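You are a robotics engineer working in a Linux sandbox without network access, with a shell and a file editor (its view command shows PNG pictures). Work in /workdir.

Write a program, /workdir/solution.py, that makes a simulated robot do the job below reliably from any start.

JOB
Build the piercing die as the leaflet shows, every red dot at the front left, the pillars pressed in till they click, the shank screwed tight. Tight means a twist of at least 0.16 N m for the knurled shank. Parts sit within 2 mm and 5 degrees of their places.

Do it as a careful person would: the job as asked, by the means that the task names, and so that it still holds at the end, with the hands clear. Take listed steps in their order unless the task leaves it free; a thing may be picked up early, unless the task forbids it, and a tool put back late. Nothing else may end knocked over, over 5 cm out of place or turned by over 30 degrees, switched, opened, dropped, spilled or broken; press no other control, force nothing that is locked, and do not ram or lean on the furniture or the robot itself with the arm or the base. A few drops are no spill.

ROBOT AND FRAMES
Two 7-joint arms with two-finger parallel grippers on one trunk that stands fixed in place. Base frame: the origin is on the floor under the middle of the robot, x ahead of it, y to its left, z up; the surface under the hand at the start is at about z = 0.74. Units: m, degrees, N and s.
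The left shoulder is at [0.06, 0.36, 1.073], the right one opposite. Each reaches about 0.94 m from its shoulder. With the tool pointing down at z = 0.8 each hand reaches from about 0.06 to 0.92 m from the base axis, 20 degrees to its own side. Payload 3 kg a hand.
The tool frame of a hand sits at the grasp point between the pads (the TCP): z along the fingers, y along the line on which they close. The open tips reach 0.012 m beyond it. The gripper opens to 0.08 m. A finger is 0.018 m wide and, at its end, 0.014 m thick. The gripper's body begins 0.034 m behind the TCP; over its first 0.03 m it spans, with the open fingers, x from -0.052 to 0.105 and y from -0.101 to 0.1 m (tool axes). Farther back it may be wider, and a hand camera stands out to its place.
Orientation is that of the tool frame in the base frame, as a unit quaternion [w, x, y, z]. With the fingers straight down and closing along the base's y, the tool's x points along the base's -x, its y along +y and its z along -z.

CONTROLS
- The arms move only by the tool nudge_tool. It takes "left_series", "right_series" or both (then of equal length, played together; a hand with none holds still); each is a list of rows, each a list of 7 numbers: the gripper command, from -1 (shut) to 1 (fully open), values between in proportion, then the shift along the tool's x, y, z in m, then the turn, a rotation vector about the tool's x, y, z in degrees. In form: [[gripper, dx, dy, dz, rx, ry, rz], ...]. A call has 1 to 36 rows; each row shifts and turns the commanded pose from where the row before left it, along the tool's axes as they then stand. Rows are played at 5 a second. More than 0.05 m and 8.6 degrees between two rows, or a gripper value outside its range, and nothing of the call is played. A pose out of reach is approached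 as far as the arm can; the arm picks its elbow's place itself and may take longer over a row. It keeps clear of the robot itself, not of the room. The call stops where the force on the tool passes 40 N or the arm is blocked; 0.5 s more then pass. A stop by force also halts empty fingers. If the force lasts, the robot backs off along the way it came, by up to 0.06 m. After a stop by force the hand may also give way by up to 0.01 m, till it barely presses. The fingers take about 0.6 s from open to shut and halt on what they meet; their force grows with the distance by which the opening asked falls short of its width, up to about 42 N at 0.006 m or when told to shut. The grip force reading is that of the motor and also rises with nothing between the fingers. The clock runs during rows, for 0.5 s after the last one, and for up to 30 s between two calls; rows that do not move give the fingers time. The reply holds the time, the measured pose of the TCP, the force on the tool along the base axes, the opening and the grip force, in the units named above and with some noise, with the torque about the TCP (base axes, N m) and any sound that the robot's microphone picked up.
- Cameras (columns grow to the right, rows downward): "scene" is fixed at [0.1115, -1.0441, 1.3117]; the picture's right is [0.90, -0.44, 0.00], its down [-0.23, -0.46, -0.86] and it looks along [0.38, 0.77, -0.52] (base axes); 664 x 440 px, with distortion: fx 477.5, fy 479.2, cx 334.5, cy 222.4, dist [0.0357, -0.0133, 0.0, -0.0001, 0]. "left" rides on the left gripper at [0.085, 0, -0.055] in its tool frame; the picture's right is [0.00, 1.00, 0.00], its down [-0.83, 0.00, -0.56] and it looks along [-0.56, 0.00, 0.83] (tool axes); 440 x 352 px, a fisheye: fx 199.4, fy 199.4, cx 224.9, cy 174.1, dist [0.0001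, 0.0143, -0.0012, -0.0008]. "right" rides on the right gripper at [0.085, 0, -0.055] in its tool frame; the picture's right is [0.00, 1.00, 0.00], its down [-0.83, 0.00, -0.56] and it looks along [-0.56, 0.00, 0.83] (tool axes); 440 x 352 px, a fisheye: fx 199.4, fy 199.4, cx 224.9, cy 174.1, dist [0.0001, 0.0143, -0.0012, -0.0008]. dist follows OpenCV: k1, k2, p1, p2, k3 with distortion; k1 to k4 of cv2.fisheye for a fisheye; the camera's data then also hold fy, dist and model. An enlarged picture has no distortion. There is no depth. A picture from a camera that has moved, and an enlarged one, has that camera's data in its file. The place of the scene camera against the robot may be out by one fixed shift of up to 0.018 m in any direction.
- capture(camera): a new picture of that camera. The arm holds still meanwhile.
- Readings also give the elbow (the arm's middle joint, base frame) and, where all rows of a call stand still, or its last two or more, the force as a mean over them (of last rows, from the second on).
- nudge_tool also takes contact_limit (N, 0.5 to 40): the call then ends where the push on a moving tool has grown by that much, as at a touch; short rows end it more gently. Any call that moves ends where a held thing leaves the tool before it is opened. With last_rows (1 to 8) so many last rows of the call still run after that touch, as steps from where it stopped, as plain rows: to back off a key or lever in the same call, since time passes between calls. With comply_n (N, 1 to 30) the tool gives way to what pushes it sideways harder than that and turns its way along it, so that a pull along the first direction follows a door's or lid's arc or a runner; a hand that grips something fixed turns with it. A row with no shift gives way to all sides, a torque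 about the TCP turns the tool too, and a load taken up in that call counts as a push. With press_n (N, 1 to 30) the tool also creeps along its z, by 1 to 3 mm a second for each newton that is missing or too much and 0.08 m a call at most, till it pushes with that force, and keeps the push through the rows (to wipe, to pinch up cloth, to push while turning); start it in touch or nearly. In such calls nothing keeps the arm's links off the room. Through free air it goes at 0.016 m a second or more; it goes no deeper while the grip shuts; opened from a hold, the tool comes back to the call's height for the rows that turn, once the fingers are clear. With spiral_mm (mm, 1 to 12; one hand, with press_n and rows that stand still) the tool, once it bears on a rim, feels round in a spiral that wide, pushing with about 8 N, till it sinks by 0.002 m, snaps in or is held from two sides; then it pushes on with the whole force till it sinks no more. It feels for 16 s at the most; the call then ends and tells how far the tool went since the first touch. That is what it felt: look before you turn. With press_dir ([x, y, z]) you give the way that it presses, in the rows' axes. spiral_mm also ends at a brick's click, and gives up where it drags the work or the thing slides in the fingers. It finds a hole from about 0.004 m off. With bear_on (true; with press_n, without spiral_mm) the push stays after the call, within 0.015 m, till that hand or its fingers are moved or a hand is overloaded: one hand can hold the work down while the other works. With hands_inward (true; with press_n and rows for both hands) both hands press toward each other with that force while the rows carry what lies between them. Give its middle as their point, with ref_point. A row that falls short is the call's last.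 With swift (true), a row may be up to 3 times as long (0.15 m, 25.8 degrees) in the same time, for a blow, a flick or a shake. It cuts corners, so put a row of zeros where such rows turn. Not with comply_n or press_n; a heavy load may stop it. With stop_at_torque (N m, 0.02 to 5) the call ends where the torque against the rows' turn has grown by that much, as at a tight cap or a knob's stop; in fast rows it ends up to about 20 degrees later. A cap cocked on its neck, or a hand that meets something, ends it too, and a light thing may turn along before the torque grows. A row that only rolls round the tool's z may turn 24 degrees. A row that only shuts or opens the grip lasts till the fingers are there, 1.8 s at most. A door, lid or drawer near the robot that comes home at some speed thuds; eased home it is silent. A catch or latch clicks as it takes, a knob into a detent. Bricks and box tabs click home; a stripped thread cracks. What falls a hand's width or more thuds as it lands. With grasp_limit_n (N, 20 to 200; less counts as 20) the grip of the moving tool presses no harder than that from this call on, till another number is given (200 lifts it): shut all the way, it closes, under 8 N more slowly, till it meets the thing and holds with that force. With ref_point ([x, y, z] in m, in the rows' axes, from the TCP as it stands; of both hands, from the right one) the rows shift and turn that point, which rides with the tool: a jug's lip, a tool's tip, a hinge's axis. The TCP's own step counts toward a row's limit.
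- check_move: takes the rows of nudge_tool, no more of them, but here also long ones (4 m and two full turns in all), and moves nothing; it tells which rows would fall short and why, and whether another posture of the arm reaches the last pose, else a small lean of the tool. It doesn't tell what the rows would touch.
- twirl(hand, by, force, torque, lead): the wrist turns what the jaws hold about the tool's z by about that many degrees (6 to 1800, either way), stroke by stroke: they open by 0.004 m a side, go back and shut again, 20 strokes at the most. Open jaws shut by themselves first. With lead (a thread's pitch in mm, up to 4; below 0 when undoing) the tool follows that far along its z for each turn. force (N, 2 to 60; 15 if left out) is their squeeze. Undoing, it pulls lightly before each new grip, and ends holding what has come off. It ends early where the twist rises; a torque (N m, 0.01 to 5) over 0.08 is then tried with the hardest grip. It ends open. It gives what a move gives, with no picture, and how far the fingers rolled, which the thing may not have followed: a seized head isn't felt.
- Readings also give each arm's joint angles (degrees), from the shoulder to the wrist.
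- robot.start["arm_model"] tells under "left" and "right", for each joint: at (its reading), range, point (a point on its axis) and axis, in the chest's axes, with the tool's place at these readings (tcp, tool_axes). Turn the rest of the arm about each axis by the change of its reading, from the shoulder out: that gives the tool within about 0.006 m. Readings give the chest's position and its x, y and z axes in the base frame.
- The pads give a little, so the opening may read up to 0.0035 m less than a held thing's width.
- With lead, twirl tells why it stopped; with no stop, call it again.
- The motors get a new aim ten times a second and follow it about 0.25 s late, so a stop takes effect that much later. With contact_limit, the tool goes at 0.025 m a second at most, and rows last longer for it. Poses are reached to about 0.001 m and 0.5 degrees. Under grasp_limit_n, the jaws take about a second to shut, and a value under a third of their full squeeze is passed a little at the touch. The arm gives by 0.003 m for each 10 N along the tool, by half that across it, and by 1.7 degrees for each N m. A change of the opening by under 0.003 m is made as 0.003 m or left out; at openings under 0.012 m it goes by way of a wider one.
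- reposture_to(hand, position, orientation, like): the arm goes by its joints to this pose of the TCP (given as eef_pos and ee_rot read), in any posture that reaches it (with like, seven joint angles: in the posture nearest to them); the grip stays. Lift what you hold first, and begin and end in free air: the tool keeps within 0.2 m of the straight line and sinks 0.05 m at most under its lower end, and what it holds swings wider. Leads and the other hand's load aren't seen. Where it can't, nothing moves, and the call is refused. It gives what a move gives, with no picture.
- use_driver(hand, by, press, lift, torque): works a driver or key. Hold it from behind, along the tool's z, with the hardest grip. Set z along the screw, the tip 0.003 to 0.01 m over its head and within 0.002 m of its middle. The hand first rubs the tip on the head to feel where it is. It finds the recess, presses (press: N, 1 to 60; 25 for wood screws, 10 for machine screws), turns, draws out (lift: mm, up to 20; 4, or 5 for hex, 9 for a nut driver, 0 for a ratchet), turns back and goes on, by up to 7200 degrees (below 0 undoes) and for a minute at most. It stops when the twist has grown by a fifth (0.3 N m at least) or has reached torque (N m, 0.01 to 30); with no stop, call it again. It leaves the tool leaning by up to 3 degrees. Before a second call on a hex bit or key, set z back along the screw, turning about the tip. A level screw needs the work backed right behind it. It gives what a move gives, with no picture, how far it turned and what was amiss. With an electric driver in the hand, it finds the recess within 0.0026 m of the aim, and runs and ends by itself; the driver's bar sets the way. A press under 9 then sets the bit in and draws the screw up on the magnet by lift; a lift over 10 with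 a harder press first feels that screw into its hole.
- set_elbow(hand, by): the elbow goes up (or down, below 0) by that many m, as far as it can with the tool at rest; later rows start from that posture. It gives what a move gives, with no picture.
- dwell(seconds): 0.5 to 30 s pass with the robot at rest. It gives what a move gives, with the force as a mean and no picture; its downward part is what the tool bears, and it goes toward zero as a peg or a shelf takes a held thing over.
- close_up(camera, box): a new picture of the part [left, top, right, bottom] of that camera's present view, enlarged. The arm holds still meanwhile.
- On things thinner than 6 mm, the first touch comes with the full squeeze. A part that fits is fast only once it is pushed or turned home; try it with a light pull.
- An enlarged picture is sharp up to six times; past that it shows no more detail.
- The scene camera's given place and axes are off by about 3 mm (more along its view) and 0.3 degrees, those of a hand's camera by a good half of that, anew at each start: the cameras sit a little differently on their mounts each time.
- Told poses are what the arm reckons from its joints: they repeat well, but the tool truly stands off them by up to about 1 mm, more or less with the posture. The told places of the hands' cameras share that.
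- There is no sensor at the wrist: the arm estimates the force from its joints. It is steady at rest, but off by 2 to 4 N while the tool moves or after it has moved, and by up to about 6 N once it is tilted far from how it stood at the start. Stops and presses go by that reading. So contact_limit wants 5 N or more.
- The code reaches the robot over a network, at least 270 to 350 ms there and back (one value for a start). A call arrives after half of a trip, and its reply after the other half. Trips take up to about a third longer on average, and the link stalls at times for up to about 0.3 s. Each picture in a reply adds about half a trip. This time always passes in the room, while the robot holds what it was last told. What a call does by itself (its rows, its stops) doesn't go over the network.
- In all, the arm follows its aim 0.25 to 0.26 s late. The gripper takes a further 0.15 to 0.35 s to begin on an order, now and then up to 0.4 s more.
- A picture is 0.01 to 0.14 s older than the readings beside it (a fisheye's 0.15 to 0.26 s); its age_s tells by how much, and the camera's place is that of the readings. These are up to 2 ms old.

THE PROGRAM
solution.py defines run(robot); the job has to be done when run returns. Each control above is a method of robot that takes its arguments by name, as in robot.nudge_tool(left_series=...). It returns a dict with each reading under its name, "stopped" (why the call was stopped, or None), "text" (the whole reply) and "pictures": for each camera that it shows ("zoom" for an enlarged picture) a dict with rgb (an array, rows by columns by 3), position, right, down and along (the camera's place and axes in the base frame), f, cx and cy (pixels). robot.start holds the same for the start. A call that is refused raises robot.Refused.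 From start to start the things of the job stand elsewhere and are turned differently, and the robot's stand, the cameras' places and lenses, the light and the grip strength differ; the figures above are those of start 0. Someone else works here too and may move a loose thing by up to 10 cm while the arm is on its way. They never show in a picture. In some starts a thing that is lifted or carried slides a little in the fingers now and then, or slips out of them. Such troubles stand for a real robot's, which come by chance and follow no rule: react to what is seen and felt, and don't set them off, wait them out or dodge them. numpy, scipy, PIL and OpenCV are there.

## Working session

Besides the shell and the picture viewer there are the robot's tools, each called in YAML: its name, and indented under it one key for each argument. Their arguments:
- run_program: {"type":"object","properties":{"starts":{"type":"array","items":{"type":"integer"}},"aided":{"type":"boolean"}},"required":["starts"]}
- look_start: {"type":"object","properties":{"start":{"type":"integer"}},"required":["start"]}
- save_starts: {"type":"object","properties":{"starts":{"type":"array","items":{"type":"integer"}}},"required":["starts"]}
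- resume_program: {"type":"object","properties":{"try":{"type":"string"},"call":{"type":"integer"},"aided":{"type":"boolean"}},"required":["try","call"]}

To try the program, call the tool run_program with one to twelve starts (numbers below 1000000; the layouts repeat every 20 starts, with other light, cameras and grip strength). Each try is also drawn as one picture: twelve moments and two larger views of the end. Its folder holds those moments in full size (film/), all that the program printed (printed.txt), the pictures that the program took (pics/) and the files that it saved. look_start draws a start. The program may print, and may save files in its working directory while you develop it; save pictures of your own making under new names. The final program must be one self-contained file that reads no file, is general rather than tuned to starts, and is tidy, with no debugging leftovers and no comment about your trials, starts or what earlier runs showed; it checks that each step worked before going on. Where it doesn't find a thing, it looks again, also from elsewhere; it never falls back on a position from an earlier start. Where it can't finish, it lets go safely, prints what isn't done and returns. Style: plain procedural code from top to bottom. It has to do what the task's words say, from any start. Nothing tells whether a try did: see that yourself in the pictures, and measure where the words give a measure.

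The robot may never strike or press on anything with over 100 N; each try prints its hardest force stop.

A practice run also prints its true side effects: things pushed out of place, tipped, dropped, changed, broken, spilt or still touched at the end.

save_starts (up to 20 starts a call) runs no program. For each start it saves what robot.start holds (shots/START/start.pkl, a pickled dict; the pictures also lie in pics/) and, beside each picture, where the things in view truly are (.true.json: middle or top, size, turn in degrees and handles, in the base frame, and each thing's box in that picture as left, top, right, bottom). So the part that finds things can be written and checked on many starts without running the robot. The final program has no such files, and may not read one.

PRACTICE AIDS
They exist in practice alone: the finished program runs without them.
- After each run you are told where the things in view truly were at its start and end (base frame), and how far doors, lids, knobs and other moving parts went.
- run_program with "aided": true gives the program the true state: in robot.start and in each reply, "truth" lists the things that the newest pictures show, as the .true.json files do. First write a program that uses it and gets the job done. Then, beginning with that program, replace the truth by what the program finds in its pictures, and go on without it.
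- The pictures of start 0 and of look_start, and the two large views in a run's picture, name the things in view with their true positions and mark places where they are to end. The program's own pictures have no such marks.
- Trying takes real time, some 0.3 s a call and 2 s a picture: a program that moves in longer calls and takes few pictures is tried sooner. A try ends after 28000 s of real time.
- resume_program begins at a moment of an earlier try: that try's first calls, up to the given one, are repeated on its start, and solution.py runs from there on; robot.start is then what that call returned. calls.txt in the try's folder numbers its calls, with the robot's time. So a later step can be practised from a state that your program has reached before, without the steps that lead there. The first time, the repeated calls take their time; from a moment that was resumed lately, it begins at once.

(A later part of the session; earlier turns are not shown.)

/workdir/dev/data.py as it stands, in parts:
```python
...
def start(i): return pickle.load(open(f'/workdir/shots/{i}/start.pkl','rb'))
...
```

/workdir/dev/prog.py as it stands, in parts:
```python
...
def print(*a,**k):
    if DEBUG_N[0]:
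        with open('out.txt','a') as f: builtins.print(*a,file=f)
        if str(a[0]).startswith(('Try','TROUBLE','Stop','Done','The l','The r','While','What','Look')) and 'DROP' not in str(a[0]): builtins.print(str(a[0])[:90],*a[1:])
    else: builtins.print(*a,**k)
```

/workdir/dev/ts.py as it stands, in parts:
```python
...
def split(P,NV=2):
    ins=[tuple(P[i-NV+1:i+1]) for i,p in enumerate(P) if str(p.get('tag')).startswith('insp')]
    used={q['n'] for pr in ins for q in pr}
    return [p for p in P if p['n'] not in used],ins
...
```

View /tmp/m.png

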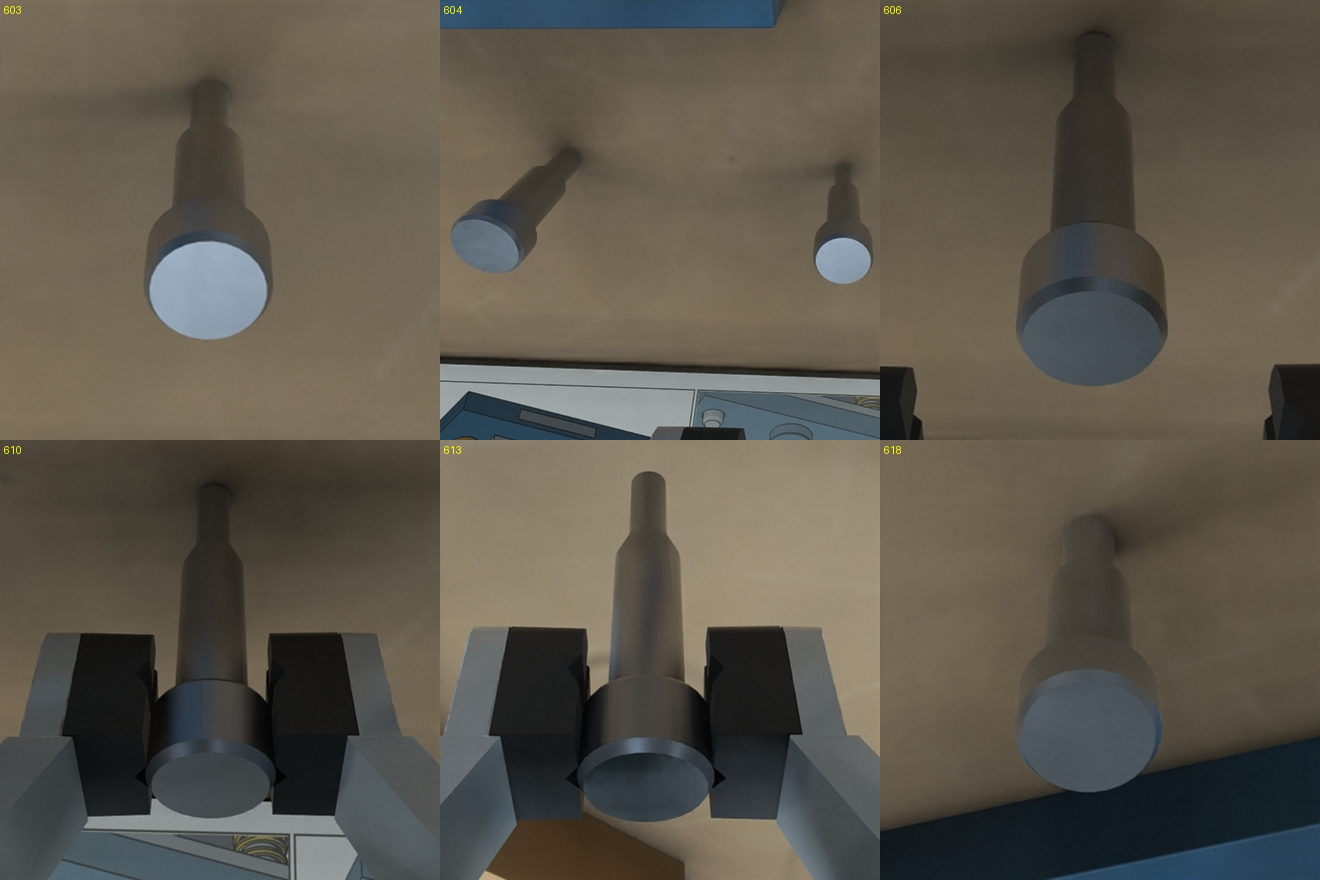

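```bash
cd /workdir/dev; cat s7.py s7b.py | head -400
```

```text
# ---------------------------------------------------------------- looking round

def go_and_look(hand, pose):
    """Travel to a pose for a picture, which can also be taken from elsewhere if the hand does not get there."""
    try:
        park(OTHER[hand])
        if is_askew(hand):
            park(hand)
        travel(hand, pose)
    except Trouble as trouble:
        print(f"Looking from elsewhere, as {trouble}.")


def go_above(hand, x, y):
    """Bring the hand's camera high above a point of the bench, or as near to that as it gets."""
    pose = tool_pose([x + 0.07, y, 1.07], 0, 10)
    away = np.r_[pose[:2, 3] - ARM[hand]["points"][0][:2], 0]
    for step in (0, 2, -2, 4, -4, 6, -6, 8, -8, *range(-10, -60, -3)):
        goal = shift(*(step * 0.01 * away / norm(away))) @ pose
        if strain(hand, goal) < 0.8:
            go_and_look(hand, goal)
            return


def nearer_hand(y):
    return "left" if y > 0 else "right"


def learn_bench_colour(pictures):
    for hand in {picture["hand"] for picture in pictures}:
        pixels = [smooth(picture)[::8, ::8].reshape(-1, 3) for picture in pictures if picture["hand"] == hand]
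        ARM[hand]["bench"] = np.median(np.vstack(pixels), 0)


def sweep(places):
    """Pictures of the bench before and behind each place, taken with the nearer hand."""
    pictures = []
    for x, y in sorted(places, key=lambda place: nearer_hand(place[1])):
        go_above(nearer_hand(y), x, y)
        pictures += [photo(nearer_hand(y), around([x + ahead, y, TABLE], 0.21)) for ahead in (-0.09, 0.13)]
    return pictures


def bench_places(stagger):
    x, y = known("lower shoe")[0]["pose"][:2, 3]
    return ([(x - 0.15, y + along + stagger) for along in np.arange(-0.5, 0.61, 0.2)]
            + [(x + 0.05, y + along - stagger) for along in np.arange(0.6, -0.61, -0.2)])


def calibrate(hand):
    """Find how the camera sits on the hand, by turning it round a hole of the lower shoe. Returns how well it fits."""
    shoe = known("lower shoe")[0]
    hole = apply(shoe["pose"], [-76 * MM * SIDE[hand], 0, shoe["height"]])
    facing = shift(*hole) @ turn("z", heading(hand, shift(*hole)))
    spins = -45 * SIDE[hand] + np.array([-115, 0, 115])
    for lean in range(0, 41, 5):
        poses = [facing @ turn("y", -lean) @ tool_pose([0, 0, height], spin)
                 for height, order in ((0.17, 1), (0.06 + lean * MM, -1)) for spin in spins[::order]]
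        if max(strain(hand, pose) for pose in poses) < 0.7:
            break
    pictures = []
    for pose in poses:
        while room_for(hand, pose) < 15 * MM or apply(pose, hand_skin(ARM[hand]["gap"]))[:, 2].min() < TABLE + 0.07:
            pose = lifted(pose, 10 * MM)
        go_and_look(hand, pose)
        pictures.append(photo(hand, around(hole, 0.05)))
    for reach in (5 * MM, 2 * MM, 1 * MM):
        score = fit([shoe], pictures, [4, 4, 0, 0, 0, 1], reach=reach, mount_play=[3, 3, 3, 0.25, 0.25, 0.25])
    ARM[hand].update(mount=inv(pictures[0]["told"]) @ pictures[0]["pose"], shoe=shoe["pose"])
    print(hand, "lean", lean, "score", round(score, 2), DEBUG_six(ARM[hand]["mount"]), DEBUG_six(shoe["pose"]))  # DEBUG
    return score


def survey():
    """Find everything on the bench and calibrate both hand cameras."""
    for hand in SIDE:
        move(hand, lifted(ARM[hand]["aim"], max(0.0, 1.08 - ARM[hand]["aim"][2, 3])))
    pictures = []
    for place in ((0.52, -0.2), (0.55, -0.4), (0.52, 0.05), (0.36, -0.1), (0.66, -0.2), (0.5, 0.3), (0.5, -0.65)):
        if not known("lower shoe"):
            pictures += sweep([place])
            learn_bench_colour(pictures)
            take_stock(pictures, ["lower shoe"])
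    if not known("lower shoe"):
        raise Trouble("the lower shoe is not to be found")
    known("lower shoe")[0]["state"] = "fixed"
    pictures += sweep(bench_places(0.0))
    learn_bench_colour(pictures)
    find_leaflet(pictures)
    take_stock(pictures, ["pillar"])
    for hand in SIDE:
        if not any(calibrate(hand) > 0.2 for _ in range(3)):
            raise Trouble(f"the {hand} camera does not show the lower shoe clearly")
    for picture in pictures:
        picture["pose"] = picture["told"] @ ARM[picture["hand"]]["mount"]
    THINGS[:] = known("lower shoe") + known("leaflet")
    take_stock(pictures)
    for stagger in (0.1, 0.05):
        if missing():
            pictures += sweep(bench_places(stagger))
            if not known("leaflet"):
                find_leaflet(pictures)
            take_stock(pictures)
    for rack in known("rack"):
        rack["state"] = "fixed"
    LOST.extend(new_thing(kind, known("lower shoe")[0]["pose"])
                for kind in missing() if kind not in ("rack", "leaflet"))
    print("stock", missing(), [(t["kind"], t["pose"][:2, 3].round(3).tolist(), round(t["score"], 2)) for t in THINGS])  # DEBUG


# ---------------------------------------------------------------- finding a thing that was moved or has fallen

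def terrain(points, ball=0.0):
    """How high a ball's lowest point comes to rest at each point, on the bench or on what stands there."""
    heights = np.full(len(points), TABLE)
    for thing in THINGS:
        near = (np.abs(points[:, :2] - thing["pose"][:2, 3]) < 1.2 * thing["radius"] + ball).all(1)
        if thing["state"] != "held" and thing["pose"][2, 2] > 0.95 and near.any():
            own = apply(inv(thing["pose"]), np.c_[points[near, :2], np.full(near.sum(), thing["pose"][2, 3])])
            for x, y, _, high, a, b in thing["solids"]:
                gap = np.maximum(distance_to([(x, y, -1, 1, a, b)], own), 0)
                top = thing["pose"][2, 3] + high + np.sqrt(np.maximum(ball ** 2 - gap ** 2, 0)) - ball
                heights[near] = np.maximum(heights[near], np.where(gap <= ball, top, TABLE))
    return heights


def tinted(picture, own):
    """Two masks: where the picture has the thing's colour, and where no other known thing could account for that."""
    colour = own["colour"]
    if colour in picture:
        return picture[colour]
    red, _, blue = np.moveaxis(hues(picture), 2, 0)
    low, high = TINTS[colour]
    telling = blank(picture)
    for thing in (thing for thing in THINGS if thing is not own):
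        alike = TINTS[thing.get("colour", colour)] == TINTS[colour]
        for solid in thing["solids"] + np.array([0, 0, 0, 1, 1.5, 0]) * MM:
            if alike:
                paint_out(picture, telling, apply(thing["pose"], skin_of([solid], max(solid[4:].max() / 3, 5 * MM))))
        if not alike and thing.get("colour") == "blue":
            corners = corners_of(thing)[:8]
            for wall in ((0, 1, 2, 3), (4, 5, 6, 7), (0, 1, 4, 5), (2, 3, 6, 7)):
                middle = corners[list(wall)].mean(0)
                facing = (picture["pose"][:3, 3] - middle) @ (middle - middle_of(thing)) > 0
                rim = corners[list(wall if facing else wall[1::2])]
                paint_out(picture, telling, np.vstack([around(corner, 2 * MM) for corner in rim]))
        for x, y, radius in thing.get("holes", []):
            paint_out(picture, telling, apply(thing["pose"], ring(radius + 1, thing["height"] / MM, x, y)[:, :3]))
    mask = np.float32((blue - red > low) & (blue - red < high)) * telling
    mask = cv2.morphologyEx(cv2.morphologyEx(mask, cv2.MORPH_OPEN, np.ones((3, 3))), cv2.MORPH_CLOSE, np.ones((5, 5)))
    picture[colour] = mask, telling
    return mask, telling


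def resting_place(picture, pixel, height):
    """Where a point that shows at this pixel would be, if it is this high over what lies under it."""
    ray = np.vstack([onto_plane(picture, pixel, TABLE + height + z * MM) for z in range(140, -1, -2)])
    return ray[np.argmax(ray[:, 2] < terrain(ray) + height + MM)]


def marks_of(thing, picture):
    """The pixels where the thing may show, each with its doubtfulness: stray red dots, or patches of its colour."""
    if not (thing["round"] or thing["overturned"]):
        dots = [project(picture, apply(other["pose"], other["dot"])) for other in THINGS if "dot" in other]
        return [(0, pixel) for pixel in red_dots(picture) if all(norm(pixel - dot) > 6 for dot in dots)]
    marks, mask, length = [], tinted(picture, thing)[0], max(thing["height"], 2 * thing["radius"])
    _, _, stats, middles = cv2.connectedComponentsWithStats(np.uint8(mask))
    for (left, top, width, height, area), pixel in zip(stats[1:], middles[1:]):
        scale = picture["f"] / apply(inv(picture["pose"]), onto_plane(picture, pixel, TABLE))[0, 2]
        share = area / (scale ** 2 * thing["width"] * length)
        inside = min(left, top) > 0 and left + width < mask.shape[1] and top + height < mask.shape[0]
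        if inside and 0.1 < share < 3 and max(width, height) < 1.5 * scale * (length + thing["width"]):
            marks.append((0.15 * abs(np.log(share / 0.9)) + 0.12 * thing["overturned"], pixel))
    return marks


def stray_places(thing, pictures):
    """The places where the thing may be, each with its doubtfulness."""
    places = []
    for picture in pictures:
        for doubt, pixel in marks_of(thing, picture):
            place = resting_place(picture, pixel, thing["radius" if thing["round"] else "height"])
            ground = place[None] if thing["round"] else onto_plane(picture, pixel, TABLE)
            if in_sight(picture, ground, others=known("leaflet"))[0]:
                places.append((doubt, place))
    for plate in THINGS:
        if thing["round"] and "dot" in plate and TINTS[plate["colour"]] == TINTS[thing["colour"]]:
            places += [(0.4, apply(plate["pose"], [x * (plate["radius"] - 0.03), 0, plate["height"] + thing["radius"]]))
                       for x in np.linspace(-1, 1, int(plate["radius"] / 0.02))]
    return places


def overlap(thing, pictures):
    """How well the round thing's outline agrees with the patch of its colour: 0 to 1, a half if that tells nothing."""
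    shares = []
    for picture in pictures:
        outside, (mask, telling) = blank(picture), tinted(picture, thing)
        for solid in thing["solids"]:
            paint_out(picture, outside, apply(thing["pose"], skin_of([solid], 4 * MM)))
        inside, patch = 1 - outside, mask * (cv2.erode(outside, np.ones((25, 25))) == 0)
        untold = (inside * (1 - telling)).sum()
        shares.append(((patch * inside).sum() + 0.5 * untold) / (np.maximum(patch, inside).sum() + 1))
    return float(np.mean(shares))


def at_rest(thing, poses, yaw):
    """These poses of a part that lies toward yaw, raised and tilted so that they rest on what is under them."""
    reach = max(thing["height"] / 2 - 0.7 * thing["radius"], MM)
    along = np.array([np.cos(np.radians(yaw)), np.sin(np.radians(yaw)), 0])
    steps = np.linspace(0.05, 1, int(reach / 0.008) + 2) * reach
    middles = poses[:, :3, 3] + poses[:, :3, 2] * thing["height"] / 2
    ball = thing["radius"] - 2.5 * MM
    back, front = (terrain((middles[:, None] + side * steps[:, None] * along).reshape(-1, 3), ball)
                   .reshape(len(poses), -1) - TABLE for side in (-1, 1))
    slopes = ((front[:, None] - back[..., None]) / (steps + steps[:, None])).reshape(len(poses), -1)
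    rises = np.repeat(back, len(steps), 1) + slopes * np.repeat(steps, len(steps))
    best = np.arange(len(poses)), rises.argmax(1)
    tilts = Rotation.from_rotvec(np.arctan(slopes[best])[:, None] * np.cross(along, UP)).as_matrix()
    rested = poses.copy()
    rested[:, :3, :3] = tilts @ poses[:, :3, :3]
    rested[:, :3, 3] = middles + rises[best][:, None] * UP - rested[:, :3, 2] * thing["height"] / 2
    return rested


def upright_guesses(thing, pictures, place):
    """The likeliest poses of a round thing that stands near a place, maybe on its head or sunk into a hole."""
    reach, step = 18 * MM + thing["height"] / 2, 1.2 * MM + thing["height"] / 100
    upright = grid_poses(standing(*place[:2]), reach, step)
    foot = ring(0.85 * thing["solids"][0, 4] / MM, 0)[::4, :3]
    upright[:, 2, 3] = np.max([terrain(upright[:, :3, 3] + point) for point in foot], axis=0)
    holes = [apply(other["pose"], [x * MM, y * MM, other["height"]]) for other in THINGS
             for x, y, radius in other.get("bores", []) if radius * MM > thing["solids"][0, 4]]
    sunk = [shift(*hole[:2], z) for hole in holes if norm((hole - place)[:2]) < reach
            for z in np.arange(TABLE, hole[2], 2 * MM)]
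    found = []
    for poses in [upright, np.array(sunk).reshape(-1, 4, 4)] + [flipped(thing, upright)] * (len(thing["solids"]) > 1):
        for other in THINGS:
            if other["round"] and other["radius"] > thing["bore"]:
                poses = poses[norm(poses[:, :2, 3] - middle_of(other)[:2], axis=1) > other["radius"]]
        if len(poses):
            best_pose(thing, pictures, poses, step, ())
            found.append(thing["pose"])
    return found


def lying_guesses(thing, pictures, place):
    """The likeliest poses of a round thing that lies near a place."""
    reach, step = 18 * MM + thing["height"] / 4, 1.2 * MM + thing["height"] / 100
    rated = []
    for yaw in np.arange(0, 360 if len(thing["solids"]) > 1 else 180, np.degrees(3 * step / (thing["height"] + 0.01))):
        level = grid_poses(lying(thing["kind"], *place[:2], yaw), reach, step)
        rested = at_rest(thing, level, yaw)
        for poses in filter(len, (level, rested[np.abs(rested - level).max((1, 2)) > MM])):
            rated.append((best_pose(thing, pictures, poses, step, ()), thing["pose"]))
    return [pose for _, pose in sorted(rated, key=lambda entry: -entry[0])[:5]]


def slid_guesses(thing, pictures):
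    """A lying thing's pose, and the likeliest ones along the same line with its top at either end."""
    found, reach = [thing["pose"]], thing["height"] / 2.5
    for pose in (found[0], flipped(thing, found[0])):
        best_pose(thing, pictures, np.array([pose @ shift(z=z) for z in np.arange(-reach, reach, 0.4 * MM)]), 0.7 * MM)
        found.append(thing["pose"])
    return found


def flat_guesses(thing, pictures, place):
    """The likeliest poses of a plate whose mark is near a place, level on the bench or propped on something."""
    anchor = np.array([0, 0, thing["solids"][0, 2:4].mean()]) if thing["overturned"] else thing["dot"]
    marks = [(norm(pixel - project(picture, place)), picture, pixel)
             for picture in pictures for _, pixel in marks_of(thing, picture)]
    _, picture, pixel = min(marks, key=lambda entry: entry[0], default=(0, pictures[0], project(pictures[0], place)))
    found = []
    level, propped = ((0, 24, 136), (0,), (0,)), (range(0, 49, 8), range(-16, 17, 8), range(-24, 25, 12))
    for heights, pitches, rolls in [level] if thing["edgewise"] else [level, propped]:
        rated = []
        for height, pitch, roll in product(heights, pitches, rolls):
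            point = onto_plane(picture, pixel, TABLE + anchor[2] + height * MM)[0]
            poses = np.array([shift(*point) @ turn("z", yaw) for yaw in np.arange(0, 360, 1.2)])
            poses = poses @ turn("y", pitch) @ turn("x", roll) @ shift(*-anchor)
            rated.append((best_pose(thing, pictures, poses, 2.5 * MM), thing["pose"]))
        for _, pose in sorted(rated, key=lambda entry: -entry[0])[:3]:
            best_pose(thing, pictures, grid_poses(pose, 12 * MM if thing["overturned"] else 0, 1.5 * MM), 1.5 * MM)
            found.append(thing["pose"])
    return found


def flipped(thing, pose):
    return pose @ shift(z=thing["height"]) @ turn("x", 180)


def settle(thing):
    """Take a thing that is all but level, on the bench or on something, to be just so."""
    middle, axis = middle_of(thing), thing["pose"][:3, 2]
    floor = terrain(middle[None])[0]
    if is_lying(thing):
        rest = lying(thing["kind"], *middle[:2], np.degrees(np.arctan2(axis[1], axis[0])), floor)
    else:
        rest = standing(*middle[:2], yaw_of(thing["pose"]), floor)
    miss = apply(rest, [0, 0, thing["height"] / 2])[2] - middle[2]
    slant = norm(rest[:3, 2] - axis) * max(thing["height"] / 2, thing["radius"])
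    if -3.5 * MM < miss < (10 if is_lying(thing) else 3.5) * MM and slant < 2.5 * MM:
        thing["pose"] = rest


def is_buried(point):
    return any(distance_to(thing["solids"], apply(inv(thing["pose"]), [point]))[0] < -2 * MM
               for thing in THINGS if thing["state"] != "loose" and thing["kind"] != "leaflet")


def rate_poses(thing, pictures, poses, play):
    """Fit the thing from each of the poses and leave it at the best. Returns how good that is."""
    rated = []
    for pose in poses:
        thing["pose"] = pose
        for near in (2.5 * MM, 1.2 * MM):
            score = fit([thing], pictures, play, pivot=shift(*middle_of(thing)), reach=near)
        shown = np.mean([len(edges_in(picture, thing)) for picture in pictures]) / len(thing["edges"])
        score, cover = score * min(shown / 0.4, 1), overlap(thing, pictures) if thing["round"] else 0.5
        cover = cover if is_lying(thing) or thing["colour"] != "steel" else min(2 * cover, 0.6)
        if is_lying(thing) and is_buried(middle_of(thing)):
            score = cover = 0.0
        rated.append((score * (0.5 + cover) + max(cover - 0.6, 0), thing["pose"]))
        print("   guess", round(score, 2), round(cover, 2), (middle_of(thing) * 1000).round(1), thing["pose"][:3, 2].round(2))  # DEBUG
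    score, thing["pose"] = max(rated, key=lambda entry: entry[0])
    return score


def pose_near(thing, pictures, place):
    """Give the thing its likeliest pose near a place. Returns how good that is."""
    play = [2, 2, 2, 3, 3, 3]
    if thing["round"]:
        rate_poses(thing, pictures, lying_guesses(thing, pictures, place), play)
        poses = slid_guesses(thing, pictures) + upright_guesses(thing, pictures, place)
    else:
        poses = flat_guesses(thing, pictures, place)
    score = rate_poses(thing, pictures, poses, play)
    settle(thing)
    return score


def inspect(thing, place, former=None):
    """Look closely at a place from three sides. Returns how surely the thing is there, and a copy of it as it lies."""
    hand, pictures = nearer_hand(place[1]), []
    reach = thing["height"] / 2 + 0.04 if thing["round"] else thing["radius"] * 2
    for ahead, aside in ((0.02, -0.08), (-0.11, 0), (0.02, 0.08)):
        go_above(hand, place[0] + ahead, place[1] + aside)
        pictures.append(photo(hand, around(place, reach)))
    forms = [dict(thing)] + ([on_edge(thing)] if thing["overturned"] else [])
    scores = [pose_near(form, pictures, place) if former is None
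              else rate_poses(form, pictures, [former], [2, 2, 0, 0, 0, 0]) for form in forms]
    DEBUG_mark("inspect " + thing["kind"], forms[np.argmax(scores)]); DEBUG_LOG[-1]["place"] = place  # DEBUG
    print("  inspect", (place * 1000).round(), np.round(scores, 2), READ["time"])  # DEBUG
    return max(scores), forms[np.argmax(scores)]


def search(thing):
    """Find a lost thing again: in its seat or rack, then round where it was last seen, then on the whole bench."""
    former = thing.pop("seat", thing.get("stood") if thing["kind"] in IN_RACK else None)
    forms = [face_up(thing)] + ([] if thing["round"] else [face_down(thing)])
    last, best = middle_of(thing), (0.0, None)
    if former is not None:
        best = inspect(forms[0], apply(former, [0, 0, thing["height"] / 2]), former)
    rounds = [last[:2]], around(last, 0.13)[:, :2], bench_places(0.0), bench_places(0.1)
    for places, enough, limit in zip(rounds, (0.48, 0.48, 0.42, 0.38), (0.4, 0.6, 1.5, 1.5)):
        if best[0] > enough:
            break
        pictures, tried = sweep(places), []
        strays = [(doubt + norm(place - last), place, form)
                  for form in forms for doubt, place in stray_places(form, pictures)]
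        for doubt, place, form in sorted(strays, key=lambda entry: entry[0]):
            is_new = all(norm(place - old) > 0.02 for old in tried)
            if best[0] < 0.48 and doubt < limit and len(tried) < 7 and is_new and is_at_hand(place):
                tried.append(place)
                best = max(best, inspect(form, place), key=lambda entry: entry[0])
    if best[0] > 0.29:
        thing.update(best[1])
        regain(thing)
    else:
        thing["sought"] = True
    print("  search", thing["kind"], round(best[0], 2), DEBUG_six(thing["pose"]), "over" * thing["overturned"], "edge" * thing["edgewise"])  # DEBUG
```

```bash
cd /workdir; cat > solution.py <<'E'
def run(robot):
    print({k: v for k, v in robot.start.items() if k in ("time", "right_width", "right_grip_force", "left_width", "stopped")})
    print(robot.start.get("text"))
    for _ in range(3):
        r = robot.dwell(seconds=0.5)
        print(r["time"], r["right_width"], r["right_grip_force"])
E
```

```text
(no output)
```

resume_program:
  try: "043_start701"
  call: 608

```text
start 701: the program ran to its end; ended at 1185 s after 3 calls; force stops 1, the hardest at 40 N; side effects: none; picture: runs/045_start701/film.png
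truly, at the start (base frame, m): dowel middle [0.615, 0.063, 0.775], turned -90.0 degrees; stop collar middle [0.7, -0.014, 0.755], turned -149.0 degrees; pillar spring middle [0.703, -0.68, 0.756], turned 122.0 degrees; dowel middle [0.615, 0.017, 0.775], turned -90.0 degrees; stop collar middle [0.612, 0.343, 0.755], turned 58.0 degrees; pillar spring middle [0.792, -0.473, 0.756], turned 80.0 degrees; small die button middle [0.473, -0.171, 0.753], turned 93.0 degrees; small punch middle [0.681, -0.062, 0.768], turned -172.0 degrees; medium die button middle [0.37, -0.497, 0.753], turned 87.0 degrees; medium punch middle [0.676, -0.155, 0.768], turned -177.0 degrees; large die button middle [0.45, -0.215, 0.753], turned -49.0 degrees; large punch middle [0.367, -0.446, 0.768], turned 114.0 degrees; die block middle [0.546, 0.039, 0.748], turned 93.0 degrees; stripper plate middle [0.415, -0.034, 0.744], turned -98.0 degrees; punch plate middle [0.425, -0.463, 0.745], turned -92.0 degrees; upper die shoe middle [0.51, -0.425, 0.756], turned -98.0 degrees
truly, at the end (base frame, m): dowel middle [0.586, -0.236, 0.766], turned -16.0 degrees; stop collar middle [0.575, -0.113, 0.779], turned -162.0 degrees; pillar spring middle [0.575, -0.114, 0.818], turned -178.0 degrees; dowel middle [0.56, -0.146, 0.766], turned -90.0 degrees; stop collar middle [0.575, -0.266, 0.779], turned 13.0 degrees; pillar spring middle [0.574, -0.266, 0.818], turned 65.0 degrees; small die button middle [0.575, -0.166, 0.777], turned 78.0 degrees; small punch middle [0.465, 0.05, 0.768], turned -126.0 degrees; medium punch middle [0.676, -0.155, 0.768], turned -177.0 degrees; large die button middle [0.575, -0.215, 0.777], turned 26.0 degrees; large punch middle [0.367, -0.446, 0.768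], turned 114.0 degrees; die block middle [0.575, -0.19, 0.772], turned -90.0 degrees; stripper plate middle [0.575, -0.19, 0.798], turned -90.0 degrees; punch plate middle [0.575, -0.19, 0.839], turned -90.0 degrees; upper die shoe middle [0.51, -0.425, 0.756], turned -98.0 degrees; guide pillar middle [0.575, -0.266, 0.811], turned -120.0 degrees
{'stopped': None, 'time': 1181.2, 'left_width': 0.039, 'right_width': 0.08, 'right_grip_force': 0.1}
time: 1181.2
left_eef_pos: [0.3602, 0.5992, 1.0992]
left_ee_rot: [-0.002, 0.0, 1.0, 0.0]
left_force: [0.8, 1.4, 0.5]
left_mean force: [0.77, 1.36, 0.58]
left_torque: [-0.27, 0.09, 0.08]
left_width: 0.039
left_grip_force: 0.0
left_joint angles: [-61.6, -32.3, 20.4, 144.0, 11.6, 67.3, -48.7]
left_elbow: [0.036, 0.2551, 1.3811]
right_eef_pos: [0.3612, -0.601, 1.099]
right_ee_rot: [-0.002, -0.002, 1.0, 0.002]
right_force: [0.7, 0.7, 2.7]
right_mean force: [0.28, 0.54, 2.21]
right_torque: [0.02, 0.06, 0.01]
right_width: 0.08
right_grip_force: 0.1
right_joint angles: [-35.0, -29.8, -3.3, 143.9, -1.7, 66.2, -37.4]
right_elbow: [-0.013, -0.3151, 1.388]
right joints allow a turn about the tool's z of: [210.0, -230.0]
chest position: [0.0001, -0.0, 1.0729]
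chest axes: [[1.0, -0.0001, 0.0], [0.0001, 1.0, 0.0], [0.0, 0.0, 1.0]]
stops so far: 1, the hardest at 40 N
1182.6 0.08 0.1
1183.9 0.08 0.1
1185.3 0.08 0.1
```

```bash
cd /workdir; sed -n 570,610p runs/043_start701/calls.txt; ls runs/043_start701/pics | grep png | awk -F_ '{print $1}' | awk '$1>585 && $1<640' | tr '\n' ' '; cat dev/s4.py | head -170
```

```text
570 1100.9 s close_up
571 1101.4 s close_up
572 1103.6 s nudge_tool
573 1104.0 s close_up
574 1106.6 s nudge_tool
575 1106.9 s close_up
576 1112.5 s nudge_tool
577 1118.6 s nudge_tool
578 1118.9 s close_up
579 1125.0 s nudge_tool
580 1125.4 s close_up
581 1125.9 s close_up
582 1128.3 s nudge_tool
583 1128.7 s close_up
584 1129.2 s close_up
585 1134.6 s nudge_tool
586 1141.0 s nudge_tool
587 1141.3 s close_up
588 1141.8 s close_up
589 1145.0 s nudge_tool
590 1145.3 s close_up
591 1145.9 s close_up
592 1148.0 s nudge_tool
593 1148.3 s close_up
594 1151.0 s nudge_tool
595 1151.3 s close_up
596 1153.6 s nudge_tool
597 1153.9 s close_up
598 1160.6 s nudge_tool
599 1161.0 s close_up
600 1163.6 s nudge_tool
601 1163.9 s close_up
602 1166.3 s nudge_tool
603 1166.7 s close_up
604 1173.0 s nudge_tool
605 1173.3 s close_up
606 1176.0 s nudge_tool
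607 1176.3 s close_up
608 1181.2 s nudge_tool
609 1187.2 s nudge_tool
610 1187.5 s close_up
599 601 603 604 606 610 613 618 624 625 627 629 633 635 636 638 639 # ---------------------------------------------------------------- fitting shapes to pictures

def through_bores(thing, eye, points):
    """Which points the eye sees through a hole in the plate; all in the plate's frame."""
    clear = np.zeros(len(points), bool)
    rays = (points - eye) / np.minimum(points[:, 2:] - eye[2], -1e-6)
    ends = [eye + rays * (np.maximum(z, points[:, 2:]) - eye[2]) for z in (0, thing["height"])]
    for x, y, radius in thing.get("bores", []):
        clear |= np.all([norm(end[:, :2] / MM - [x, y], axis=1) < radius - 1.6 for end in ends], axis=0)
    return clear


def in_sight(picture, points, own=None, others=THINGS):
    """Which points lie in the picture with nothing known before them."""
    pixels = project(picture, points)
    seen = (pixels > 3).all(1) & (pixels < np.array(picture["rgb"].shape[1::-1]) - 4).all(1)
    if not seen.any():
        return seen
    eye, middle = picture["pose"][:3, 3], points[seen].mean(0)
    ray, spread = middle - eye, norm(points[seen] - middle, axis=1).max()
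    hand = {"pose": picture["tool"], "solids": hand_solids(picture["width"])[:8]}
    screens = [(hand, 0 if own and own["state"] == "held" else MM, 0)]
    for thing in others:
        away = thing["pose"][:3, 3] - eye
        aside = norm(away - ray * np.clip(away @ ray / (ray @ ray), 0, 1))
        if thing is not own and aside < spread + thing["radius"] + thing["height"]:
            screens.append((thing, 0.5 * MM, 0.3 * MM))
    if own is not None:
        screens.append((own, -0.7 * MM, 5 * MM if "coils" in own else 1.2 * MM))
    for thing, grow, trim in screens:
        if seen.any():
            back = inv(thing["pose"])
            own_eye, own_points = apply(back, eye), apply(back, points[seen])
            hidden = blocked(thing["solids"], own_eye, own_points, grow, trim)
            if "bores" in thing and thing["state"] == "held" and thing is not own:
                hidden &= ~through_bores(thing, own_eye, own_points)
            seen[seen] = ~hidden
    return seen


def showing(pictures, point, reach):
    """The pictures that may show something within this reach of the point."""
    chosen = []
    for picture in pictures:
        depth = apply(inv(picture["pose"]), point)[2]
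        half = np.array(picture["rgb"].shape[1::-1]) / 2
        if depth > 0.01 and (np.abs(project(picture, point) - half) < half + reach * picture["f"] / depth).all():
            chosen.append(picture)
    return chosen


def edges_in(picture, thing, others=THINGS):
    """The thing's edge points that the picture should show, in the thing's frame."""
    edges = [thing["edges"]]
    if thing["round"]:
        eye = apply(inv(thing["pose"]), picture["pose"][:3, 3])
        if "coils" in thing:
            aside = np.cross(thing["coils"][:, 3:], thing["coils"][:, :3] - eye)
            aside = np.c_[2.4 * MM * aside / norm(aside, axis=1, keepdims=True), 0 * aside]
            edges = [thing["coils"] + aside, thing["coils"] - aside]
        for _, _, low, high, radius, _ in thing["solids"] / MM:
            if np.hypot(*eye[:2]) > 1.3 * radius * MM:
                for side in (-1, 1):
                    angle = np.arctan2(eye[1], eye[0]) + side * np.arccos(radius * MM / np.hypot(*eye[:2]))
                    x, y = radius * np.cos(angle), radius * np.sin(angle)
                    edges.append(line((x, y, low + 2), (x, y, high - 3), 2.5))
    edges = np.vstack(edges)
    return edges[in_sight(picture, apply(thing["pose"], edges[:, :3]), thing, others)]


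def smooth(picture):
    return cv2.GaussianBlur(16 * np.sqrt(picture["rgb"].astype(np.float32) + 8), (0, 0), 0.7)


def hues(picture):
    """The picture's colours against the bench's."""
    return np.log(smooth(picture) / ARM[picture["hand"]]["bench"])


def stressed(picture):
    """The picture with its hues stressed, and its shadows and highlights subdued."""
    if "stressed" not in picture:
        light = hues(picture).mean(2, keepdims=True)
        picture["stressed"] = cv2.GaussianBlur(500 * (hues(picture) - light), (0, 0), 0.8) + 50 * light
    return picture["stressed"]


def filter_for(thing):
    return stressed if is_lying(thing) and thing["state"] != "held" else smooth


def pixels_and_normals(picture, pose, edges):
    pixels = project(picture, apply(pose, edges[:, :3]))
    along = project(picture, apply(pose, edges[:, :3] + 0.1 * MM * edges[:, 3:])) - pixels
    along /= norm(along, axis=1, keepdims=True) + 1e-12
    return pixels, along[:, ::-1] * [1, -1]


def nearest_edges(image, pixels, normals, blur):
    """For each pixel, how far along its normal the likeliest edge lies, and how much that counts."""
    steps = np.arange(-int(3 * blur) - 2.5, int(3 * blur) + 2.6, 0.5)
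    profile = 0
    for aside in (-1.5, 0, 1.5):
        places = (pixels + aside * normals[:, ::-1] * [-1, 1])[:, None] + steps[:, None] * normals[:, None]
        profile = profile + cv2.remap(image, places.astype(np.float32), None, cv2.INTER_CUBIC,
                                      borderMode=cv2.BORDER_REPLICATE) / 3
    slope = norm(profile[:, 2:] - profile[:, :-2], axis=2)
    before, peak, after = slope[:, :-2], slope[:, 1:-1], slope[:, 2:]
    offsets = steps[2:-2] + 0.25 * (before - after) / np.minimum(before - 2 * peak + after, -1e-6)
    strength = np.where((peak >= before) & (peak > after) & (peak > 2), peak / (peak + 8), 0)
    weights = strength * np.exp(-0.5 * np.minimum(np.abs(offsets) / blur, 9) ** 2)
    best = weights.argmax(1)[:, None]
    return np.take_along_axis(offsets, best, 1)[:, 0], np.take_along_axis(weights, best, 1)[:, 0]


def leverage(frame, points, forces):
    """How the misfits change with a small shift and turn of the frame that carries the points."""
    forces = forces @ frame[:3, :3]
    return np.c_[forces, np.cross(apply(inv(frame), points), forces)]


def fit(things, pictures, play, pivot=None, reach=1.0 * MM, mount_play=None):
    """Move the things as one till their edges lie on those in the pictures. Returns how well they do, 0 to 1.

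    play tells how far they may shift (mm) and turn (degrees) along the axes of the pivot. With mount_play
    the camera's seat on the hand is fitted too.
    """
    views = [(picture, thing, filter_for(thing)(picture)) for thing in things
             for picture in showing(pictures, top_of(thing), thing["radius"] + thing["height"] / 2)]
    pivot = things[0]["pose"] if pivot is None else pivot
    units = np.tile(np.r_[[MM] * 3, [np.radians(1)] * 3], 2)
    play = np.r_[play, np.zeros(6) if mount_play is None else mount_play] * units
    moved, score = np.zeros(12), 0.0
    for count, share in enumerate((1, 0.7, 0.5, 0.35, 0.25, 0.15, 0.1, 0, 0, 0)):
        if count in (0, 4):
            shown = [edges_in(picture, thing) for picture, thing, _ in views]
        matrix, target, counted = np.eye(12), -moved, []
        for (picture, thing, image), edges in zip(views, shown):
            if len(edges) < 6:
                continue
            points = apply(thing["pose"], edges[:, :3])
            seen = apply(inv(picture["pose"]), points)
            scale = picture["f"] / seen[:, 2].mean()
            pixels, normals = pixels_and_normals(picture, thing["pose"], edges)
            blur = max(max(share * reach, 0.15 * MM) * scale, 0.9)
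            offsets, weights = nearest_edges(image, pixels, normals, blur)
            forces = np.c_[normals, -(normals * seen[:, :2]).sum(1) / seen[:, 2]] * picture["f"] / seen[:, 2:]
            forces = forces @ picture["pose"][:3, :3].T
            rates = np.c_[leverage(pivot, points, forces), -leverage(picture["pose"], points, forces)] * play
            trust = weights / (1 + (0.3 * MM * scale) ** 2)
            matrix += rates.T @ (rates * trust[:, None])
            target += rates.T @ (trust * offsets)
            counted.append(weights)
        if not counted:
            return 0.0
        step = np.linalg.solve(matrix, target)
        moved += step
        change = pivot @ twist((step * play)[:6]) @ inv(pivot)
        pivot = change @ pivot
        for thing in things:
            thing["pose"] = change @ thing["pose"]
        if mount_play is not None:
            for picture in pictures:
                picture["pose"] = picture["pose"] @ twist((step * play)[6:])
        score = float(np.concatenate(counted).mean())
    return score
```

```bash
cd /workdir; python3 - <<'E'
import glob,os
fs=sorted(int(os.path.basename(f).split('_')[0]) for f in glob.glob('runs/043_start701/pics/*_zoom.json'))
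cs=[l.split() for l in open('runs/043_start701/calls.txt')]
cu=[c for c in cs if c[-1]=='close_up']
print(len(fs),len(cu))
for f,c in zip(fs,cu):
    if 595<f<630: print(f,c)
E
sed -n 540,570p runs/043_start701/calls.txt; grep -n "def set_gap" -A25 dev/s*.py; grep -n "^def move" -A60 dev/s*.py
```

```text
955 955
599 ['546', '1036.4', 's', 'close_up']
601 ['548', '1038.9', 's', 'close_up']
603 ['550', '1046.1', 's', 'close_up']
604 ['551', '1046.7', 's', 'close_up']
606 ['553', '1050.6', 's', 'close_up']
610 ['556', '1055.7', 's', 'close_up']
613 ['559', '1063.3', 's', 'close_up']
618 ['564', '1079.5', 's', 'close_up']
624 ['570', '1100.9', 's', 'close_up']
625 ['571', '1101.4', 's', 'close_up']
627 ['573', '1104.0', 's', 'close_up']
629 ['575', '1106.9', 's', 'close_up']
540 1026.8 s nudge_tool
541 1028.6 s nudge_tool
542 1030.1 s nudge_tool
543 1031.5 s nudge_tool
544 1034.0 s nudge_tool
545 1036.1 s nudge_tool
546 1036.4 s close_up
547 1038.6 s nudge_tool
548 1038.9 s close_up
549 1045.8 s nudge_tool
550 1046.1 s close_up
551 1046.7 s close_up
552 1050.2 s nudge_tool
553 1050.6 s close_up
554 1053.4 s nudge_tool
555 1055.3 s nudge_tool
556 1055.7 s close_up
557 1057.5 s nudge_tool
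558 1062.9 s nudge_tool
559 1063.3 s close_up
560 1066.8 s nudge_tool
561 1068.7 s nudge_tool
562 1070.5 s nudge_tool
563 1079.2 s nudge_tool
564 1079.5 s close_up
565 1081.4 s nudge_tool
566 1084.3 s nudge_tool
567 1092.4 s nudge_tool
568 1094.6 s nudge_tool
569 1100.5 s nudge_tool
570 1100.9 s close_up
dev/s3.py:111:def set_gap(hand, gap, **options):
dev/s3.py-112-    ARM[hand]["gap"] = min(gap, 0.08)
dev/s3.py-113-    return move(hand, ARM[hand]["aim"], trust=0, **options)
dev/s3.py-114-
dev/s3.py-115-
dev/s3.py-116-# ---------------------------------------------------------------- the cameras
dev/s3.py-117-
dev/s3.py-118-def camera_pose(picture):
dev/s3.py-119-    pose = shift(*picture["position"])
dev/s3.py-120-    pose[:3, :3] = Rotation.from_matrix(np.c_[picture["right"], picture["down"], picture["along"]]).as_matrix()
dev/s3.py-121-    return pose
dev/s3.py-122-
dev/s3.py-123-
dev/s3.py-124-def fisheye_pixels(lens, slopes):
dev/s3.py-125-    """Where directions, given as right and down over along, show in the plain picture."""
dev/s3.py-126-    radius = norm(slopes, axis=1, keepdims=True) + 1e-9
dev/s3.py-127-    angle = np.arctan(radius)
dev/s3.py-128-    angle = angle * (1 + sum(k * angle ** (2 * i + 2) for i, k in enumerate(lens["dist"])))
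dev/s3.py-129-    return slopes / radius * angle * lens["f"] + [lens["cx"], lens["cy"]]
dev/s3.py-130-
dev/s3.py-131-
dev/s3.py-132-def box_for(lens, middle, half):
dev/s3.py-133-    """The box whose enlargement shows a square of directions."""
dev/s3.py-134-    height, width = lens["rgb"].shape[:2]
dev/s3.py-135-    centre = fisheye_pixels(lens, middle[None])[0]
dev/s3.py-136-    low = fisheye_pixels(lens, middle - np.diag([half, half])).diagonal().copy()
dev/s3.py:88:def move(hand, *poses, step=0.04, rest=2, trust=0.3, **options):
dev/s3.py-89-    """Lead the tool through the poses. Returns why it was stopped, or None."""
dev/s3.py-90-    arm = ARM[hand]
dev/s3.py-91-    rows = rows_along(arm["aim"], poses, arm["gap"], step)
dev/s3.py-92-    rows += [rows[0][:1] + [0.0] * 6] * rest
dev/s3.py-93-    trust = 1 if "press_n" in options else min(trust * (1 + norm(np.array(rows)[:, 1:4], axis=1).sum() / 0.1), 1)
dev/s3.py-94-    while rows:
dev/s3.py-95-        played, rows = rows[:36], rows[36:]
dev/s3.py-96-        reply = ROBOT.nudge_tool(**{hand + "_series": played}, **options)
dev/s3.py-97-        DEBUG_reply(hand, reply, poses[-1], options)  # DEBUG
dev/s3.py-98-        for row in played:
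dev/s3.py-99-            arm["aim"] = arm["aim"] @ twist(np.r_[row[1:4], np.radians(row[4:])])
dev/s3.py-100-        aim = arm["aim"]
dev/s3.py-101-        if take_in(hand, reply, 0 if rows else trust):
dev/s3.py-102-            return reply["stopped"]
dev/s3.py-103-        if "press_n" not in options and (norm(measured(hand)[:3, 3] - aim[:3, 3]) > 10 * MM
dev/s3.py-104-                                         or norm(rotation_between(measured(hand), aim)) > 4):
dev/s3.py-105-            arm["aim"] = measured(hand)
dev/s3.py-106-            print("  short:", DEBUG_short(reply)[-300:])  # DEBUG
dev/s3.py-107-            return SHORT
dev/s3.py-108-    return None
dev/s3.py-109-
dev/s3.py-110-
dev/s3.py-111-def set_gap(hand, gap, **options):
dev/s3.py-112-    ARM[hand]["gap"] = min(gap, 0.08)
dev/s3.py-113-    return move(hand, ARM[hand]["aim"], trust=0, **options)
dev/s3.py-114-
dev/s3.py-115-
dev/s3.py-116-# ---------------------------------------------------------------- the cameras
dev/s3.py-117-
dev/s3.py-118-def camera_pose(picture):
dev/s3.py-119-    pose = shift(*picture["position"])
dev/s3.py-120-    pose[:3, :3] = Rotation.from_matrix(np.c_[picture["right"], picture["down"], picture["along"]]).as_matrix()
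dev/s3.py-121-    return pose
dev/s3.py-122-
dev/s3.py-123-
dev/s3.py-124-def fisheye_pixels(lens, slopes):
dev/s3.py-125-    """Where directions, given as right and down over along, show in the plain picture."""
dev/s3.py-126-    radius = norm(slopes, axis=1, keepdims=True) + 1e-9
dev/s3.py-127-    angle = np.arctan(radius)
dev/s3.py-128-    angle = angle * (1 + sum(k * angle ** (2 * i + 2) for i, k in enumerate(lens["dist"])))
dev/s3.py-129-    return slopes / radius * angle * lens["f"] + [lens["cx"], lens["cy"]]
dev/s3.py-130-
dev/s3.py-131-
dev/s3.py-132-def box_for(lens, middle, half):
dev/s3.py-133-    """The box whose enlargement shows a square of directions."""
dev/s3.py-134-    height, width = lens["rgb"].shape[:2]
dev/s3.py-135-    centre = fisheye_pixels(lens, middle[None])[0]
dev/s3.py-136-    low = fisheye_pixels(lens, middle - np.diag([half, half])).diagonal().copy()
dev/s3.py-137-    high = fisheye_pixels(lens, middle + np.diag([half, half])).diagonal().copy()
dev/s3.py-138-    for _ in range(8):
dev/s3.py-139-        corners = np.array([[x, y] for x in (low[0], high[0]) for y in (low[1], high[1])])
dev/s3.py-140-        angles = (corners - [lens["cx"], lens["cy"]]) / lens["f"]
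dev/s3.py-141-        radius = norm(angles, axis=1, keepdims=True) + 1e-9
dev/s3.py-142-        slopes = angles / radius * np.tan(np.minimum(radius, 1.25))
dev/s3.py-143-        low = centre + (low - centre) * np.clip(half / np.maximum(middle - slopes.min(0), 1e-3), 0.7, 1.3) ** 0.7
dev/s3.py-144-        high = centre + (high - centre) * np.clip(half / np.maximum(slopes.max(0) - middle, 1e-3), 0.7, 1.3) ** 0.7
dev/s3.py-145-    low = np.clip(low, 0, [width - 12, height - 12])
dev/s3.py-146-    high = np.clip(high, low + 12, [width, height])
dev/s3.py-147-    return [round(float(v), 1) for v in (*low, *high)]
dev/s3.py-148-
--
dev/s8b.py:238:def move_die(pose):
dev/s8b.py-239-    """Take the lower shoe, with all that is on it, to be at this pose."""
dev/s8b.py-240-    shoe = known("lower shoe")[0]
dev/s8b.py-241-    change = pose @ inv(shoe["pose"])
dev/s8b.py-242-    for thing in [shoe] + [thing for thing in THINGS if thing["state"] == "fitted"]:
dev/s8b.py-243-        thing["pose"] = change @ thing["pose"]
dev/s8b.py-244-
dev/s8b.py-245-
dev/s8b.py-246-def sight_die(hand, pictures):
dev/s8b.py-247-    """Fit the die, as far as it is built, to this hand's pictures."""
dev/s8b.py-248-    shoe = known("lower shoe")[0]
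dev/s8b.py-249-    move_die(ARM[hand]["shoe"])
dev/s8b.py-250-    guides = [thing for thing in THINGS
dev/s8b.py-251-              if thing["state"] == "fitted" and (thing["kind"] == "pillar" or not thing["round"])]
dev/s8b.py-252-    before = shoe["pose"]
dev/s8b.py-253-    score = fit([shoe] + guides, pictures, [1, 1, 0.5, 0, 0, 0.15])
dev/s8b.py-254-    for thing in THINGS:
dev/s8b.py-255-        if thing["state"] == "fitted" and not any(thing is guide for guide in guides):
dev/s8b.py-256-            thing["pose"] = shoe["pose"] @ inv(before) @ thing["pose"]
dev/s8b.py-257-    print("  die", round(score, 2), DEBUG_six(inv(before) @ shoe["pose"]))  # DEBUG
dev/s8b.py-258-    DEBUG_mark("die", shoe, *guides)  # DEBUG
dev/s8b.py-259-    if score < 0.15:
dev/s8b.py-260-        raise Trouble("the die does not show clearly")
dev/s8b.py-261-
dev/s8b.py-262-
dev/s8b.py-263-def height_over(hand, seat):
dev/s8b.py-264-    return apply(inv(seat), ARM[hand]["held"]["pose"][:3, 3])[2]
dev/s8b.py-265-
dev/s8b.py-266-
dev/s8b.py-267-def lower_into(hand, seat, goal, entry):
dev/s8b.py-268-    """Lower the held part step by step to the goal height over its seat, giving way to what pushes it aside."""
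dev/s8b.py-269-    arm = ARM[hand]
dev/s8b.py-270-    height, stalls = entry + 1.5 * MM, 0
dev/s8b.py-271-    move(hand, lifted(seat, height) @ inv(arm["grip"]), step=0.003)
dev/s8b.py-272-    calm = force_on(hand)
dev/s8b.py-273-    while height > goal and stalls < 8:
dev/s8b.py-274-        push = force_on(hand) - calm
dev/s8b.py-275-        print("   in", round(height / MM, 1), push.round(1), DEBUG_six(inv(seat) @ arm["held"]["pose"])[:3].round(1))  # DEBUG
dev/s8b.py-276-        if norm(push[:2]) > 1.8:
dev/s8b.py-277-            seat = shift(*(0.15 * MM * push[:2])) @ seat
dev/s8b.py-278-        stalls = stalls + 1 if push[2] > 2.5 else 0
dev/s8b.py-279-        if push[2] < 2.5 + 2 * max(stalls - 1, 0):
dev/s8b.py-280-            height = max(height - (1.2 * MM if height > entry - 6 * MM or stalls else 6 * MM), goal)
dev/s8b.py-281-        move(hand, lifted(seat, height) @ inv(arm["grip"]), step=0.003, trust=0)
dev/s8b.py-282-    print("   end", round(height / MM, 1), (force_on(hand) - calm).round(1), DEBUG_six(inv(seat) @ arm["held"]["pose"])[:3].round(1))  # DEBUG
dev/s8b.py-283-    return height_over(hand, seat) < max(goal, 0) + 2.5 * MM
dev/s8b.py-284-
dev/s8b.py-285-
dev/s8b.py-286-def press_home(hand):
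dev/s8b.py-287-    """Press the held pillar down till it clicks."""
dev/s8b.py-288-    arm = ARM[hand]
dev/s8b.py-289-    down = (-arm["aim"][2, :3]).tolist()
dev/s8b.py-290-    if "snap" not in arm["heard"]:
dev/s8b.py-291-        move(hand, arm["aim"], rest=10, press_n=30, press_dir=down)
dev/s8b.py-292-    for step in (1 * MM, 3 * MM, 6 * MM):
dev/s8b.py-293-        if "snap" not in arm["heard"]:
dev/s8b.py-294-            move(hand, lifted(arm["aim"], -24 * MM), step=step)
dev/s8b.py-295-    return "snap" in arm["heard"]
dev/s8b.py-296-
dev/s8b.py-297-
dev/s8b.py-298-def twirl(hand, degrees, torque):
```

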